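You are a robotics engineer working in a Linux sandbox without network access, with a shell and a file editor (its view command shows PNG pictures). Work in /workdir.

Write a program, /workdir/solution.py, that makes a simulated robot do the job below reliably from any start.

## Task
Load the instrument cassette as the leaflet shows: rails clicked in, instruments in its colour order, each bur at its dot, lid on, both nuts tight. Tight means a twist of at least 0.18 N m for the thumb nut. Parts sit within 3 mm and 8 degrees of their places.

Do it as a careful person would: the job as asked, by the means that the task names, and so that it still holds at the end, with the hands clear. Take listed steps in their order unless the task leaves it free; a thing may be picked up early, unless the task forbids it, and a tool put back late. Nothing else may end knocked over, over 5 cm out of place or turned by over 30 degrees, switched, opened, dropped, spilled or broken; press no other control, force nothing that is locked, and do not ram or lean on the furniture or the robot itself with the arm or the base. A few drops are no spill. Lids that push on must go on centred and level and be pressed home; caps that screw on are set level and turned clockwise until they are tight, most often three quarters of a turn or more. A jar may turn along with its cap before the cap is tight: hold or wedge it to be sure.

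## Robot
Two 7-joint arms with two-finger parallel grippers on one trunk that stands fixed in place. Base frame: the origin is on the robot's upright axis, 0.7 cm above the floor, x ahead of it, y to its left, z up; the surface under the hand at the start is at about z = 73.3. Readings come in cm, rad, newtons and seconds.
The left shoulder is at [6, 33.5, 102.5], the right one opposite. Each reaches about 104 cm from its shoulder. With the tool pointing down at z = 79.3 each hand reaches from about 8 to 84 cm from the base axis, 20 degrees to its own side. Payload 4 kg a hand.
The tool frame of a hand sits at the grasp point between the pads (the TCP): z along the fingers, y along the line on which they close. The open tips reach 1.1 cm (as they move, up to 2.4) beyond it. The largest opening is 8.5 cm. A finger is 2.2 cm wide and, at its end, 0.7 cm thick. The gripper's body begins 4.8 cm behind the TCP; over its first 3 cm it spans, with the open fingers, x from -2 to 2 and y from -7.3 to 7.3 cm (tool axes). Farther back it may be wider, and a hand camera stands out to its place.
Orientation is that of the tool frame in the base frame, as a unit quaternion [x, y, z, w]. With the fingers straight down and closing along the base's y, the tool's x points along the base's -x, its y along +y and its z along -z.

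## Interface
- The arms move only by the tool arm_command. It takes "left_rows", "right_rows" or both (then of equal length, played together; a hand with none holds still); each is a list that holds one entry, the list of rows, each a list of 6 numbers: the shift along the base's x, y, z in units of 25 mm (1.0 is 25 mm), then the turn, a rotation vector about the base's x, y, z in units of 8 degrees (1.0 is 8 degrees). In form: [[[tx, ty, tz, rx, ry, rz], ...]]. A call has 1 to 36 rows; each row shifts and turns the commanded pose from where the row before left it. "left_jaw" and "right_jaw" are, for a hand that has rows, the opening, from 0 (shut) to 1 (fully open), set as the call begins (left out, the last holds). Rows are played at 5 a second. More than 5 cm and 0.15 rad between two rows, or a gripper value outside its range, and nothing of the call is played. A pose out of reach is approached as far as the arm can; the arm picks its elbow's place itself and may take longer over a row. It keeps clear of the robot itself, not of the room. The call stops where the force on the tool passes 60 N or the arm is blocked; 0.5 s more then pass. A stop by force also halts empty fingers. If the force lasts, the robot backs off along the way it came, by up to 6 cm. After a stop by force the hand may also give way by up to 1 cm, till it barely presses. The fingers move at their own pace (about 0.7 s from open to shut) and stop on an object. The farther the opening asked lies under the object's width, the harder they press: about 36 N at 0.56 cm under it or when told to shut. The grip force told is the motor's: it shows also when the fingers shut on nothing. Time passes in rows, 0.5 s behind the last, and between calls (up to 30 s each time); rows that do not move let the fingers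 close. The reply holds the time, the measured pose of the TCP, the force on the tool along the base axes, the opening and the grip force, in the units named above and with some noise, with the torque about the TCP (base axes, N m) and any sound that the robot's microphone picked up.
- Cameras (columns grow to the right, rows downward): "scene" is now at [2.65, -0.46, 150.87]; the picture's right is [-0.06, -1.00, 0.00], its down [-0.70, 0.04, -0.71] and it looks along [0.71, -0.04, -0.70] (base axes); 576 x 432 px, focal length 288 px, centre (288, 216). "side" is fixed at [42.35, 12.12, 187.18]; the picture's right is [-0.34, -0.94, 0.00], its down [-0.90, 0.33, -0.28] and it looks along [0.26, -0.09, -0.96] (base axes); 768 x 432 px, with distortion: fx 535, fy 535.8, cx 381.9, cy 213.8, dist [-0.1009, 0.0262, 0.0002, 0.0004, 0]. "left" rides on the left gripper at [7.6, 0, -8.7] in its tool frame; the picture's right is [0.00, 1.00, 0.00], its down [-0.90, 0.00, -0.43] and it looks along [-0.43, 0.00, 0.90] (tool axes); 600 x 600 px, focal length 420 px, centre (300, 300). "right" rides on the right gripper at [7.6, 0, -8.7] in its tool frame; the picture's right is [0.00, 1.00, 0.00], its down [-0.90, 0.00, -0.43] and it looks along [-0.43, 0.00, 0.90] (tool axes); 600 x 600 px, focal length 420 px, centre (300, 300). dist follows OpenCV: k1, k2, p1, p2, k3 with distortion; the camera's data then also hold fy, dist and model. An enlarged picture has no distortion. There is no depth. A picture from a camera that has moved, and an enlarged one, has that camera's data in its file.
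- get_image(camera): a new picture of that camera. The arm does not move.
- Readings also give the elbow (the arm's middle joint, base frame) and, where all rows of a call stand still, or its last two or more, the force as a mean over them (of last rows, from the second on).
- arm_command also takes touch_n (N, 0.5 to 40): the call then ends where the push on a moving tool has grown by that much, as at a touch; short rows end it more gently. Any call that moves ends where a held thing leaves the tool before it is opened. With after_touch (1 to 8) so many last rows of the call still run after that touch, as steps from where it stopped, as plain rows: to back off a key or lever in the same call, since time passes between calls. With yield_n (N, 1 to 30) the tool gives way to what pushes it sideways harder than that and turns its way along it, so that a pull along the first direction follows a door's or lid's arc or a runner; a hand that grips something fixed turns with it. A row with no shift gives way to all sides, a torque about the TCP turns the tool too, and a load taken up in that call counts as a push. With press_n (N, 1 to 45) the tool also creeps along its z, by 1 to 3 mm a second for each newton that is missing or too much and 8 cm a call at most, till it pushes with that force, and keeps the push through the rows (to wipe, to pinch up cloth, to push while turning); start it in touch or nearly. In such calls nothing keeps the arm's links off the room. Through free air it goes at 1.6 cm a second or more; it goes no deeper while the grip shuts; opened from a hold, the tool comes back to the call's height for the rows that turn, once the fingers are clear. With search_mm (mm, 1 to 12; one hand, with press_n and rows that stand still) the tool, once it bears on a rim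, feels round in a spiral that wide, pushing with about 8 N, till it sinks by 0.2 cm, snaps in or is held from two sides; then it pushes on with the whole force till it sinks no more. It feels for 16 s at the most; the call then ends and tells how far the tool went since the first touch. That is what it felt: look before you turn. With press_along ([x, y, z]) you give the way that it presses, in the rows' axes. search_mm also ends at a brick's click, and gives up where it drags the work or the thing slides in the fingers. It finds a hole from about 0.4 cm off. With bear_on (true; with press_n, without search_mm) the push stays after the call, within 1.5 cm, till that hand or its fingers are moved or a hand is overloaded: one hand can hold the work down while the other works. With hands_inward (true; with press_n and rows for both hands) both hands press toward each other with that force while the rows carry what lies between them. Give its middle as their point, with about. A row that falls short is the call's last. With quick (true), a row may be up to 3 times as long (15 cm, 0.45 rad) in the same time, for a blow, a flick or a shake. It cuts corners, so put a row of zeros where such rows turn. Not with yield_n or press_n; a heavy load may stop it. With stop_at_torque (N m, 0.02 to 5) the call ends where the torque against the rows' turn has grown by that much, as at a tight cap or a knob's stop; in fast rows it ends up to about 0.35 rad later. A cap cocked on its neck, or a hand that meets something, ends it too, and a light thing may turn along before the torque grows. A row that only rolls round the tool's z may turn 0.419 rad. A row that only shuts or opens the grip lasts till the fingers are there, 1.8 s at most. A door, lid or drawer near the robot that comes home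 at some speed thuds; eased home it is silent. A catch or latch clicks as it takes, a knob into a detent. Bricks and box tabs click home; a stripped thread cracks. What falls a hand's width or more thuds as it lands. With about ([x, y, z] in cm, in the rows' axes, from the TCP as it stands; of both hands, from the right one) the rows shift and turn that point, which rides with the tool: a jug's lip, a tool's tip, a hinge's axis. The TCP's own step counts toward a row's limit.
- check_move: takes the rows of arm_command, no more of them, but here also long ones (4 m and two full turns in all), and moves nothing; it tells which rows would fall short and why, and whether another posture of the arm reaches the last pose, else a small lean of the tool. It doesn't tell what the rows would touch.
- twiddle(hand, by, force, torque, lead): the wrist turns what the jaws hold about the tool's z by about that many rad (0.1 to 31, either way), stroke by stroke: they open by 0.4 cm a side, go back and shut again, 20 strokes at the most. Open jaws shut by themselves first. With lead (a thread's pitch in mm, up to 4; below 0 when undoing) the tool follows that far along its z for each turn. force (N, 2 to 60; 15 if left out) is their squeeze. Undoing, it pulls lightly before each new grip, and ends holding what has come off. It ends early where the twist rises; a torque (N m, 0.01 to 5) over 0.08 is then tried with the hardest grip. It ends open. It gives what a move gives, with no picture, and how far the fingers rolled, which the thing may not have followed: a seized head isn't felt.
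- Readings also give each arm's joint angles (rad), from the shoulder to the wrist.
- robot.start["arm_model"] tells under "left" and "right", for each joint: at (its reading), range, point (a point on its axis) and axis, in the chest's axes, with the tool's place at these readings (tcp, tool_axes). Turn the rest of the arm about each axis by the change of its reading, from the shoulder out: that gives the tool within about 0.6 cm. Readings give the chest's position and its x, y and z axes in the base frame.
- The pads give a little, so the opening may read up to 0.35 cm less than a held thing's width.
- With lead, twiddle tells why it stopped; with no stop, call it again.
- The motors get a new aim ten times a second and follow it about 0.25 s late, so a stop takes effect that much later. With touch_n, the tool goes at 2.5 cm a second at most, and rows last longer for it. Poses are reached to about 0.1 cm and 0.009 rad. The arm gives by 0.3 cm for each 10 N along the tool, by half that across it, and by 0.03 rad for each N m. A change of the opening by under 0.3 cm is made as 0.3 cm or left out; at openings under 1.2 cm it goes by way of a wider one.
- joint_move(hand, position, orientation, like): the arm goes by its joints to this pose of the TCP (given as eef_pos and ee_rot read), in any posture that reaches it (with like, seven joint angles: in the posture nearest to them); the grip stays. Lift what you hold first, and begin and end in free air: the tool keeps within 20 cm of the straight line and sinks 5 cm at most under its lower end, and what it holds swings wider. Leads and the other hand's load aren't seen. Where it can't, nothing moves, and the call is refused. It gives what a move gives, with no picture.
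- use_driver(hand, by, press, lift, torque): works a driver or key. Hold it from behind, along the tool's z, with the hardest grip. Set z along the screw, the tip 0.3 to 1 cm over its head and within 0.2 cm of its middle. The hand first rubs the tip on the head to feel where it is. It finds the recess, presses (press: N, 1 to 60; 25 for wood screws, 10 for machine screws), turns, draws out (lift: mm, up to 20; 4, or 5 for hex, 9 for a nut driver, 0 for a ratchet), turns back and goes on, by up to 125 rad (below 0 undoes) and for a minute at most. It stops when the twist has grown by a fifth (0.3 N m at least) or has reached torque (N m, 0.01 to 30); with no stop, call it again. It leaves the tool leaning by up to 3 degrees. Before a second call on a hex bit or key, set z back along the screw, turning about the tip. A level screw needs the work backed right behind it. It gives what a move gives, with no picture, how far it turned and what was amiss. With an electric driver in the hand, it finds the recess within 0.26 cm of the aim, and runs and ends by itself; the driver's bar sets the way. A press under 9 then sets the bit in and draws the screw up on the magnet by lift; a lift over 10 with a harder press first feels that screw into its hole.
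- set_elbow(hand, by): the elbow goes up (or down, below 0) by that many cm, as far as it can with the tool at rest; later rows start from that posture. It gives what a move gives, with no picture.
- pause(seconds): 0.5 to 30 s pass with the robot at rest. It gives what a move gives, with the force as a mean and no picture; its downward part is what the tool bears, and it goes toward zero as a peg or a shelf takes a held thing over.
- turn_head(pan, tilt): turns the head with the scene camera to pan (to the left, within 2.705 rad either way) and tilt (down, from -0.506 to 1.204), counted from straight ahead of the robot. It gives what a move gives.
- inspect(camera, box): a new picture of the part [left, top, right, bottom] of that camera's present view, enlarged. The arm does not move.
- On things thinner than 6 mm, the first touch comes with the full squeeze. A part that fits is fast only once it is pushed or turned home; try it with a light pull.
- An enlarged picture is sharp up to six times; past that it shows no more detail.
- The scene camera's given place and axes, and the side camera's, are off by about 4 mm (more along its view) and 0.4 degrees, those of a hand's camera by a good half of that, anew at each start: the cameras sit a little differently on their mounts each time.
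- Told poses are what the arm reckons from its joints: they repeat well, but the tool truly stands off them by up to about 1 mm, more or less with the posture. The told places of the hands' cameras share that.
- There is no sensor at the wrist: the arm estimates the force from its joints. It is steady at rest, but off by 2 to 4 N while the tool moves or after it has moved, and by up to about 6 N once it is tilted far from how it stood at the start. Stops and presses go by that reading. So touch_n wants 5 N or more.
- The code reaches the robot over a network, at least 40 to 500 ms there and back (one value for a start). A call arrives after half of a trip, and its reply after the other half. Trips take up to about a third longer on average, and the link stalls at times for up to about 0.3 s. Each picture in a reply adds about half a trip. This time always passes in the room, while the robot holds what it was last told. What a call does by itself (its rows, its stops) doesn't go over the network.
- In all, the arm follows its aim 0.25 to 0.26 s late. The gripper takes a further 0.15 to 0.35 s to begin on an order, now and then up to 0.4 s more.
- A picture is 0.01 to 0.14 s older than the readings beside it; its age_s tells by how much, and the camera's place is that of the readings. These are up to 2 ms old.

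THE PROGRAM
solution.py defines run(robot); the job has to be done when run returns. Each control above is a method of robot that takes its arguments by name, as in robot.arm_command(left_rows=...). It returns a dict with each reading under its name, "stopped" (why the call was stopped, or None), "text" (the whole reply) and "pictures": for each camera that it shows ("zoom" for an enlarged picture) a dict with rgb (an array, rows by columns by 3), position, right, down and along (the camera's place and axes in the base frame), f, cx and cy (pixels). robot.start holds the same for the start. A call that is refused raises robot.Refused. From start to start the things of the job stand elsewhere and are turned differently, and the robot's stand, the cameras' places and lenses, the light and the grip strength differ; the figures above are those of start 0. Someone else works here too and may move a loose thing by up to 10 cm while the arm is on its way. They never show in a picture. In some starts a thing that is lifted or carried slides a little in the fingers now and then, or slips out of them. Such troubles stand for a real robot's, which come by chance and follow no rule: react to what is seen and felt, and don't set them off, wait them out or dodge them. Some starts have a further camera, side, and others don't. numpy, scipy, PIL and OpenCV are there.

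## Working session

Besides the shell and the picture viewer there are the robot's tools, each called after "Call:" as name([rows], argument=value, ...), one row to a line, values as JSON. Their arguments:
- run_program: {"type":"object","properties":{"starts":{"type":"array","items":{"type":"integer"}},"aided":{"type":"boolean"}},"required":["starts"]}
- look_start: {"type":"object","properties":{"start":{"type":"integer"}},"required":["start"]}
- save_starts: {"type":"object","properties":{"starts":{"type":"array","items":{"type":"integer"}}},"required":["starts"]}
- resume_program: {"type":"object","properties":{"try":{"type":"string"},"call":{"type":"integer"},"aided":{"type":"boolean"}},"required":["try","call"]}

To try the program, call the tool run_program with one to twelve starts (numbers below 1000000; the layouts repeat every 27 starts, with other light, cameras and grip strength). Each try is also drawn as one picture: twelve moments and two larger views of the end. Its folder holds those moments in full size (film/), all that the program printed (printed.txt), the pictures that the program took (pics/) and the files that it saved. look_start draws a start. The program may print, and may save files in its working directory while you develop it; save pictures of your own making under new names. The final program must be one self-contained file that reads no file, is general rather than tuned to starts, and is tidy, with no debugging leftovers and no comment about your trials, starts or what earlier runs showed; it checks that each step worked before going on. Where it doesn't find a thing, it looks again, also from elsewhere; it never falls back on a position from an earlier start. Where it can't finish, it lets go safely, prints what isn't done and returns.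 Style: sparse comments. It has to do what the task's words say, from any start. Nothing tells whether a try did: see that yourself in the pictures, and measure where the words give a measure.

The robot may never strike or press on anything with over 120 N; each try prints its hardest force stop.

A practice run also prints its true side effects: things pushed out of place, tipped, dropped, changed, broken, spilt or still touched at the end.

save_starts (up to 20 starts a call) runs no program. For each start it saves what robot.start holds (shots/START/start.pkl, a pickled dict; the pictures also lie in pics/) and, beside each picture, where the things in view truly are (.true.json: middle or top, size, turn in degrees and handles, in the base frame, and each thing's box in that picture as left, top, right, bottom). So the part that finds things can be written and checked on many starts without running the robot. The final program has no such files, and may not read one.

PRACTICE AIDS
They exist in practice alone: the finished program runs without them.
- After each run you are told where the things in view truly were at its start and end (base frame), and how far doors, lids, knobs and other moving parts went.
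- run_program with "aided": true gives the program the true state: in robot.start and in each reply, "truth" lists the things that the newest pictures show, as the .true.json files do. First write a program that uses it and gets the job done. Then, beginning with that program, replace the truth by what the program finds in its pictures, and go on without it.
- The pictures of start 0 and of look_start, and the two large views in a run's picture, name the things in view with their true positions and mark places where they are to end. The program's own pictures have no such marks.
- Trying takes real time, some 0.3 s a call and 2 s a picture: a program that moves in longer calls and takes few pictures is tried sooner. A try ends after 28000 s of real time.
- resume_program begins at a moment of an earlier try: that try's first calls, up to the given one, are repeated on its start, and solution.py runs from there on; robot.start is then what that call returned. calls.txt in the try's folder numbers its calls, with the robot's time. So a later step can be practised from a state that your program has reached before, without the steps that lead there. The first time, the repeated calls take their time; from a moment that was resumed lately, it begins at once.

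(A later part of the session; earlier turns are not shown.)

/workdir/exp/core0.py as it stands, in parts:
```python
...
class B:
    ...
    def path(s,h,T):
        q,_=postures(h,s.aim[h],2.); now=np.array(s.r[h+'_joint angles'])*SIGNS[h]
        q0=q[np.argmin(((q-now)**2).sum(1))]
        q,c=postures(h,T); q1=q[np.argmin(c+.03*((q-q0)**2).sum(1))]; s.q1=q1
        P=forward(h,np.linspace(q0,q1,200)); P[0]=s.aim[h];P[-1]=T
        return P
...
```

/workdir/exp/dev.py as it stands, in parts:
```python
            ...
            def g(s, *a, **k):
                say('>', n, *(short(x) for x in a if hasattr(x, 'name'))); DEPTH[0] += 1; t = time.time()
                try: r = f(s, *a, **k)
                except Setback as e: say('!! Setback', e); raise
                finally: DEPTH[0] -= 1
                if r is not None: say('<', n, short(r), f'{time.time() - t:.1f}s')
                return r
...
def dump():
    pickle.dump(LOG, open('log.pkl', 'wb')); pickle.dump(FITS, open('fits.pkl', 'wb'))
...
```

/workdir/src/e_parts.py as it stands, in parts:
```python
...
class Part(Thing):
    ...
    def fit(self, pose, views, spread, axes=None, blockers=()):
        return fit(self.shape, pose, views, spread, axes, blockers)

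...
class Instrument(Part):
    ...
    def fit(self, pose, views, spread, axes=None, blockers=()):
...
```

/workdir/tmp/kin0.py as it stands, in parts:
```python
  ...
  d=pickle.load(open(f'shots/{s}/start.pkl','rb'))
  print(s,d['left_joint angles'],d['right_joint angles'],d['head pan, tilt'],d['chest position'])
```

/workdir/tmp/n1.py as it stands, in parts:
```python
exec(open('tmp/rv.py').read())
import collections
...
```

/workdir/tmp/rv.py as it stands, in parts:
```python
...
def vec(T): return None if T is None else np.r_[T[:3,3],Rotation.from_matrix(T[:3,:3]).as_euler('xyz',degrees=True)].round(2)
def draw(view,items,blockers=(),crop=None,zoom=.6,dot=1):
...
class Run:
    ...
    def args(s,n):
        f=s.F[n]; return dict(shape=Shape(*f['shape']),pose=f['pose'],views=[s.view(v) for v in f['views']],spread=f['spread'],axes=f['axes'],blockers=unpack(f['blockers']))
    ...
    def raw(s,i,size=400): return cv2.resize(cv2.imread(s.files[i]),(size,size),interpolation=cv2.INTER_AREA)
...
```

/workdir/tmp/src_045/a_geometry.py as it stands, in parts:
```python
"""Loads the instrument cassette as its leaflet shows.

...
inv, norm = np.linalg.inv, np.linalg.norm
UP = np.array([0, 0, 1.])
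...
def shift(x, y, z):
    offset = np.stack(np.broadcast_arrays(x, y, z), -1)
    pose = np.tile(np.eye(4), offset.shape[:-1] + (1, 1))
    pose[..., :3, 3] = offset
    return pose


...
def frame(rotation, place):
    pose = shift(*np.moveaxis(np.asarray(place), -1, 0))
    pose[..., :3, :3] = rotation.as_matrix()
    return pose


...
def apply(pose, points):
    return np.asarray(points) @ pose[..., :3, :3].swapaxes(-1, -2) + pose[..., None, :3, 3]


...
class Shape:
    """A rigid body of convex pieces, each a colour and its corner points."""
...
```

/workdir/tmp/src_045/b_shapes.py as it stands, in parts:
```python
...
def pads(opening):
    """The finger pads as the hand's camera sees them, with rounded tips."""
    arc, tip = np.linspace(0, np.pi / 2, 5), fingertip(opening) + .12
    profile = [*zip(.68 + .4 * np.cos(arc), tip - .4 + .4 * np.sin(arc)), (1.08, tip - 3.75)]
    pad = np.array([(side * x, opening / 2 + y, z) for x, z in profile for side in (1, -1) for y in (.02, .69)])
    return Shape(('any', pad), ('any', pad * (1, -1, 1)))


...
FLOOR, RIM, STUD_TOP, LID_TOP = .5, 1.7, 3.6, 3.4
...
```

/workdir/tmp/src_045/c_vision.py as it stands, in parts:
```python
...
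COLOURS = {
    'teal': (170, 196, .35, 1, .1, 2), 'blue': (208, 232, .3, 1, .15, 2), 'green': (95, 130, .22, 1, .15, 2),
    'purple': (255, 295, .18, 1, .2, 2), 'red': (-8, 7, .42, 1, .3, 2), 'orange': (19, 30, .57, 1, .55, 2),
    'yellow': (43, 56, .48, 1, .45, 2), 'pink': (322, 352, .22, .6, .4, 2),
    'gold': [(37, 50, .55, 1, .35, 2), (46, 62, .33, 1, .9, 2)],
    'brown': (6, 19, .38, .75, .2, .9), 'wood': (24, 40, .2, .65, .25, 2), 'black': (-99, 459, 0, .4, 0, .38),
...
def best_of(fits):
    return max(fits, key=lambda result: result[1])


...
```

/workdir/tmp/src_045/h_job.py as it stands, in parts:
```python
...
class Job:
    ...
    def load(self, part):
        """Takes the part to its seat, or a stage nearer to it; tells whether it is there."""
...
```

```bash
cd /workdir; cat > tmp/g1.py <<'EOF'
exec(open('tmp/rv.py').read())
for d in sorted(glob.glob('runs/04[05]_*')):
    R=Run(d[5:]); E={'left':[],'right':[]}
    for f in R.F:
        if f.get('grid')==FLOOR and f['out'] is not None and f['call']>22:
            i=f['views'][0]['id']; cam=R.calls[i][2]['camera']; T=[t for t in R.calls[i][4].get('truth') or [] if t['name']=='instrument cassette']
            if not T: continue
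            e=f['out'][:3,3]-T[0]['centre']+(0,0,1.8)
            if norm(e)>2: continue
            P=f['views'][0]['pose']; E[cam].append(norm(e))
            if d.endswith('045_start44') and cam=='right' and len(E[cam])%3==0: print(f['call'],e,'cam',e@P[:3,:3],'eye',P[:3,3]-f['out'][:3,3],vec(f['out'])[3:],np.array(R.calls[i][4]['right_joint angles']).round(1))
    print(d[5:],{k:(np.median(v).round(2),np.max(v).round(2)) for k,v in E.items()}.__str__().replace('np.float64',''))
EOF
python3 tmp/g1.py
```

```text
040_start30 {'left': ((0.18), (0.26)), 'right': ((0.08), (0.11))}
040_start39 {'left': ((0.17), (0.22)), 'right': ((0.09), (0.11))}
040_start52 {'left': ((0.05), (0.08)), 'right': ((0.09), (0.14))}
040_start54 {'left': ((0.13), (0.16)), 'right': ((0.12), (0.21))}
040_start56 {'left': ((0.08), (0.16)), 'right': ((0.07), (0.23))}
040_start58 {'left': ((0.16), (0.22)), 'right': ((0.1), (0.18))}
040_start59 {'left': ((0.13), (0.2)), 'right': ((0.06), (0.16))}
040_start61 {'left': ((0.1), (0.18)), 'right': ((0.06), (0.09))}
040_start62 {'left': ((0.09), (0.16)), 'right': ((0.13), (0.22))}
040_start64 {'left': ((0.09), (0.15)), 'right': ((0.06), (0.19))}
040_start65 {'left': ((0.06), (0.09)), 'right': ((0.04), (0.11))}
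040_start68 {'left': ((0.12), (0.15)), 'right': ((0.15), (0.33))}
045_start30 {'left': ((0.21), (0.23)), 'right': ((0.07), (0.1))}
045_start39 {'left': ((0.15), (0.25)), 'right': ((0.14), (0.2))}
53 [-0.48  0.39 -0.04] cam [-0.25  0.26  0.5 ] eye [  7.11 -34.13  24.34] [0.11 0.44 6.24] [-0.7  1.  -0.8  1.5 -0.4  1.   0.5]
104 [-0.19  0.14 -0.34] cam [-0.17 -0.29  0.24] eye [ 5.05  7.99 13.63] [-0.08  0.12  5.46] [ 0.6  1.2 -0.1  0.6  0.1  1.4  1. ]
152 [-0.2   0.16 -0.34] cam [-0.2  -0.3   0.24] eye [ 4.76  7.51 19.14] [-0.06  0.13  5.47] [ 0.6  1.1 -0.1  0.6  0.1  1.3  1. ]
231 [-0.22  0.03 -0.35] cam [-0.22 -0.19  0.29] eye [ 1.94  7.89 18.87] [-0.13  0.12  5.57] [ 0.6  1.1 -0.1  0.7  0.1  1.3  1. ]
280 [-0.27  0.02 -0.35] cam [-0.26 -0.19  0.3 ] eye [-2.26  7.44 13.99] [-0.18  0.06  5.7 ] [ 0.6  1.  -0.   1.   0.   1.1  1. ]
330 [-0.25 -0.02 -0.35] cam [-0.26 -0.15  0.31] eye [-4.76  7.23 18.88] [-0.13  0.07  5.74] [ 0.7  0.9 -0.   1.1  0.   1.1  1. ]
713 [-0.26  0.04 -0.32] cam [-0.06 -0.36  0.2 ] eye [-4.79 -0.81 29.07] [-0.08  0.16  5.59] [ 0.5  1.  -0.3  0.6  0.1  1.5  2.3]
725 [-0.26  0.03 -0.31] cam [-0.07 -0.35  0.2 ] eye [-4.8  -0.81 29.08] [-0.09  0.13  5.59] [ 0.5  1.  -0.3  0.6  0.1  1.5  2.3]
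770 [-0.58  0.45  0.02] cam [-0.58 -0.34  0.29] eye [  0.55 -31.21  27.91] [0.31 0.62 6.18] [-0.5  1.  -0.5  1.5 -0.8  1.2  2.3]
045_start44 {'left': ((0.1), (0.2)), 'right': ((0.43), (0.74))}
045_start47 {'left': ((0.17), (0.28)), 'right': ((0.08), (0.16))}
045_start60 {'left': ((0.07), (0.11)), 'right': ((0.05), (0.1))}
045_start63 {'left': ((0.09), (0.13)), 'right': ((0.09), (0.11))}
045_start69 {'left': ((0.07), (0.16)), 'right': ((0.12), (0.2))}
045_start70 {'left': ((0.13), (0.2)), 'right': ((0.13), (0.24))}
045_start75 {'left': ((0.2), (0.22)), 'right': ((0.09), (0.14))}
045_start76 {'left': ((0.06), (0.11)), 'right': ((0.09), (0.15))}
045_start78 {'left': ((0.13), (0.25)), 'right': ((0.16), (0.3))}
045_start80 {'left': ((0.12), (0.16)), 'right': ((0.06), (0.16))}
```

```bash
cd /workdir; python3 - <<'EOF'
exec(open('tmp/rv.py').read())
R=Run('045_start44')
def two(n):
    a=R.args(n); return np.hstack([cv2.resize(draw(v,[(a['shape'],R.F[n]['out'][0])]),(500,500),interpolation=cv2.INTER_AREA) for v in a['views']])
cv2.imwrite('tmp/o.png',np.vstack([two(149),two(6)]))
for l in R.L[14:19]: print(l[0],l[4]['right_eef_pos'],l[4]['right_ee_rot'],l[4]['right_gripper_width'])
for d in sorted(glob.glob('runs/04[05]_*')):
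    R=Run(d[5:]); P=[f for f in R.F if f.get('spread')==(.25,.25,.3,0,0,0)]; o=d[5:]
    for k in (0,7):
        f=max(P[k:k+7],key=lambda f:f['out'][1]); o+=f" {(inv(P[k+3]['pose'])@f['out'][0])[:3,3]} {f['out'][1]:.2f}"
    print(o)
EOF
```

```text
15 [58.07, 1.37, 94.72] [0.702, 0.703, 0.084, -0.083] 8.51
16 [58.07, 1.37, 94.72] [0.702, 0.703, 0.084, -0.083] 8.51
17 [58.07, 1.37, 94.72] [0.702, 0.703, 0.084, -0.083] 8.51
18 [58.07, 1.37, 94.72] [0.702, 0.703, 0.084, -0.083] 8.51
19 [64.52, -30.61, 111.36] [0.985, 0.129, 0.116, -0.016] 8.51
040_start30 [-0.02 -0.01 -0.4 ] 0.95 [ 0.47  0.37 -0.27] 0.94
040_start39 [-0.11  0.   -0.18] 0.90 [ 0.05  0.15 -0.2 ] 0.96
040_start52 [ 0.07  0.18 -0.33] 0.96 [0.31 0.14 0.11] 0.88
040_start54 [ 0.24  0.22 -0.09] 0.89 [ 0.2   0.06 -0.2 ] 0.91
040_start56 [-0.03 -0.02  0.  ] 0.90 [-0.23  0.03 -0.04] 0.92
040_start58 [ 0.11 -0.21  0.1 ] 0.88 [0.12 0.02 0.14] 0.90
040_start59 [-0.18  0.28  0.19] 0.88 [-0.15 -0.22  0.18] 0.90
040_start61 [ 0.27  0.28 -0.12] 0.90 [-0.11  0.12  0.1 ] 0.90
040_start62 [-0.15 -0.16  0.13] 0.83 [ 0.05 -0.13 -0.3 ] 0.87
040_start64 [-0.26  0.02  0.02] 0.92 [ 0.08 -0.11  0.31] 0.87
040_start65 [-0.16 -0.05 -0.29] 0.95 [-0.02  0.25  0.07] 0.91
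040_start68 [ 0.    0.18 -0.21] 0.92 [ 0.06  0.21 -0.25] 0.97
045_start30 [-0.03 -0.02 -0.41] 0.94 [ 0.44  0.37 -0.28] 0.94
045_start39 [-0.08  0.01 -0.15] 0.91 [ 0.04  0.17 -0.18] 0.95
045_start44 [-0.11 -0.08  0.03] 0.89 [-0.02 -0.18 -0.36] 0.88
045_start47 [-0.15  0.09  0.01] 0.91 [-0.11  0.04  0.11] 0.91
045_start60 [ 0.1   0.06 -0.26] 0.91 [ 0.14  0.03 -0.  ] 0.91
045_start63 [-0.06  0.2   0.08] 0.89 [ 0.3  -0.09  0.13] 0.89
045_start69 [-0.04  0.23 -0.16] 0.93 [-0.58  0.06  0.4 ] 0.90
045_start70 [ 0.03  0.   -0.66] 1.00 [-0.12  0.02  0.22] 0.91
045_start75 [ 0.03  0.22 -0.26] 0.95 [0.16 0.09 0.32] 0.86
045_start76 [ 0.07  0.05 -0.12] 0.91 [-0.14  0.02  0.29] 0.87
045_start78 [ 0.31  0.04 -0.28] 0.89 [-0.15 -0.11 -0.07] 0.94
045_start80 [-0.07 -0.02  0.42] 0.87 [-0.02  0.11 -0.19] 0.94
```

View /workdir/tmp/o.png

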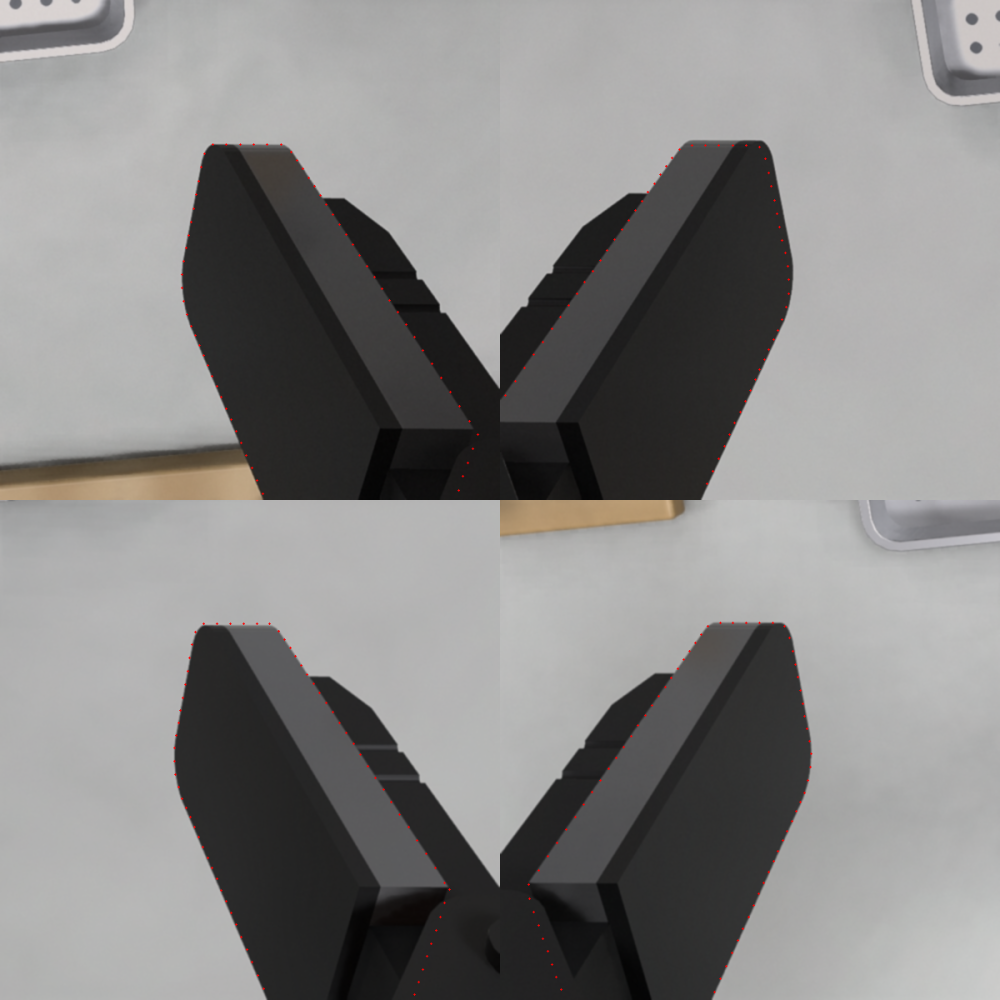

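```bash
cd /workdir; cat > tmp/g2.py <<'EOF'
exec(open('tmp/rv.py').read())
if not os.path.exists('tmp/g2.pkl'):
    D=[]
    for d in sorted(glob.glob('runs/04[05]_*'))+sorted(glob.glob('runs/018_*')):
        try: R=Run(d[5:])
        except Exception: continue
        N=[n for n,f in enumerate(R.F) if f.get('spread')==(.25,.25,.3,0,0,0)]
        if len(N)!=14: continue
        for k,cam in ((0,'left'),(7,'right')):
            a=R.args(N[k+3]); cas=R.F[N[k]-1]['out']; G=[]
            for f in R.F[N[k]:]:
                if f.get('grid')==FLOOR and f['out'] is not None:
                    i=f['views'][0]['id']; T=[t for t in R.calls[i][4].get('truth') or [] if t['name']=='instrument cassette']
                    if R.calls[i][2]['camera']!=cam or not T or norm(f['out'][:3,3]-T[0]['centre']+(0,0,1.8))>2: continue
                    j=json.load(open(R.files[i][:-4]+'.json')); raw=frame(Rotation.from_matrix(np.transpose([j[q] for q in('right','down','along')])),j['position'])
                    G.append((raw,inv(f['views'][0]['pose'])@f['out'],np.array(T[0]['centre'])-(0,0,1.8)))
            st=R.calls[R.F[N[k]]['views'][0]['id']][4]
            if len(G)>3: D.append((d[5:],cam,a['pose'],a['views'],st[cam+'_gripper_width'],cas,G))
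    pickle.dump(D,open('tmp/g2.pkl','wb'))
D=pickle.load(open('tmp/g2.pkl','rb'))
COLOURS['dark']=(-99,459,0,1,0,.5)
def ev(col,spread,two=False):
    out=[];sh=[];M=[]
    for name,cam,tool,views,w,cas,G in D:
        S=Shape(*((col,p) for _,p in pads(w).pieces))
        seen,share=best_of(fit(S,tool@shift(0,0,z),views,spread) for z in np.linspace(-1,1,5))
        if two: seen,share=fit(S,seen,views,two)
        tip=apply(tool,[UP])[0]; ch=tool@inv(seen)
        level=frame(Rotation.from_rotvec(np.cross((ch@cas)[:3,2],UP)),tip)@shift(*-tip)
        corr=inv(views[0].pose)@level@ch@views[0].pose
        e=np.array([(raw@corr@rel)[:3,3]-t for raw,rel,t in G]); out.append(np.median(norm(e,axis=1))); sh.append(share)
        M.append(np.mean([x@g[0][:3,:3] for x,g in zip(e,G)],axis=0))
    out=np.array(out); print(col,spread,two,len(out),'mean',out.mean().round(3),'worst',np.sort(out)[-5:],D[out.argmax()][:2],'share',np.min(sh).round(2),'bias',np.mean(M,0),np.std(M,0),flush=True)
for a in sys.argv[1:]: ev(*eval(a))
EOF
python3 tmp/g2.py; (python3 tmp/g2.py "'any',(.25,.25,.3,0,0,0)" "'any',(.25,.25,.3,.3,.3,.3)" & python3 tmp/g2.py "'dark',(.25,.25,.3,0,0,0)" "'dark',(.25,.25,.3,.3,.3,.3)"; wait)
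```

```text
any (0.25, 0.25, 0.3, 0, 0, 0) False 69 mean 0.113 worst [0.18 0.19 0.22 0.43 0.5 ] ('018_start50', 'left') share 0.81 bias [ 0.01 -0.01  0.01] [0.07 0.05 0.06]
dark (0.25, 0.25, 0.3, 0, 0, 0) False 69 mean 0.115 worst [0.19 0.19 0.23 0.42 0.49] ('018_start50', 'left') share 0.72 bias [ 0.01 -0.01  0.  ] [0.07 0.06 0.06]
any (0.25, 0.25, 0.3, 0.3, 0.3, 0.3) False 69 mean 0.115 worst [0.18 0.19 0.2  0.39 0.52] ('018_start50', 'left') share 0.85 bias [ 0.01 -0.01  0.01] [0.07 0.05 0.06]
dark (0.25, 0.25, 0.3, 0.3, 0.3, 0.3) False 69 mean 0.115 worst [0.19 0.21 0.23 0.4  0.52] ('018_start50', 'left') share 0.73 bias [ 0.01 -0.01 -0.  ] [0.07 0.05 0.06]
```

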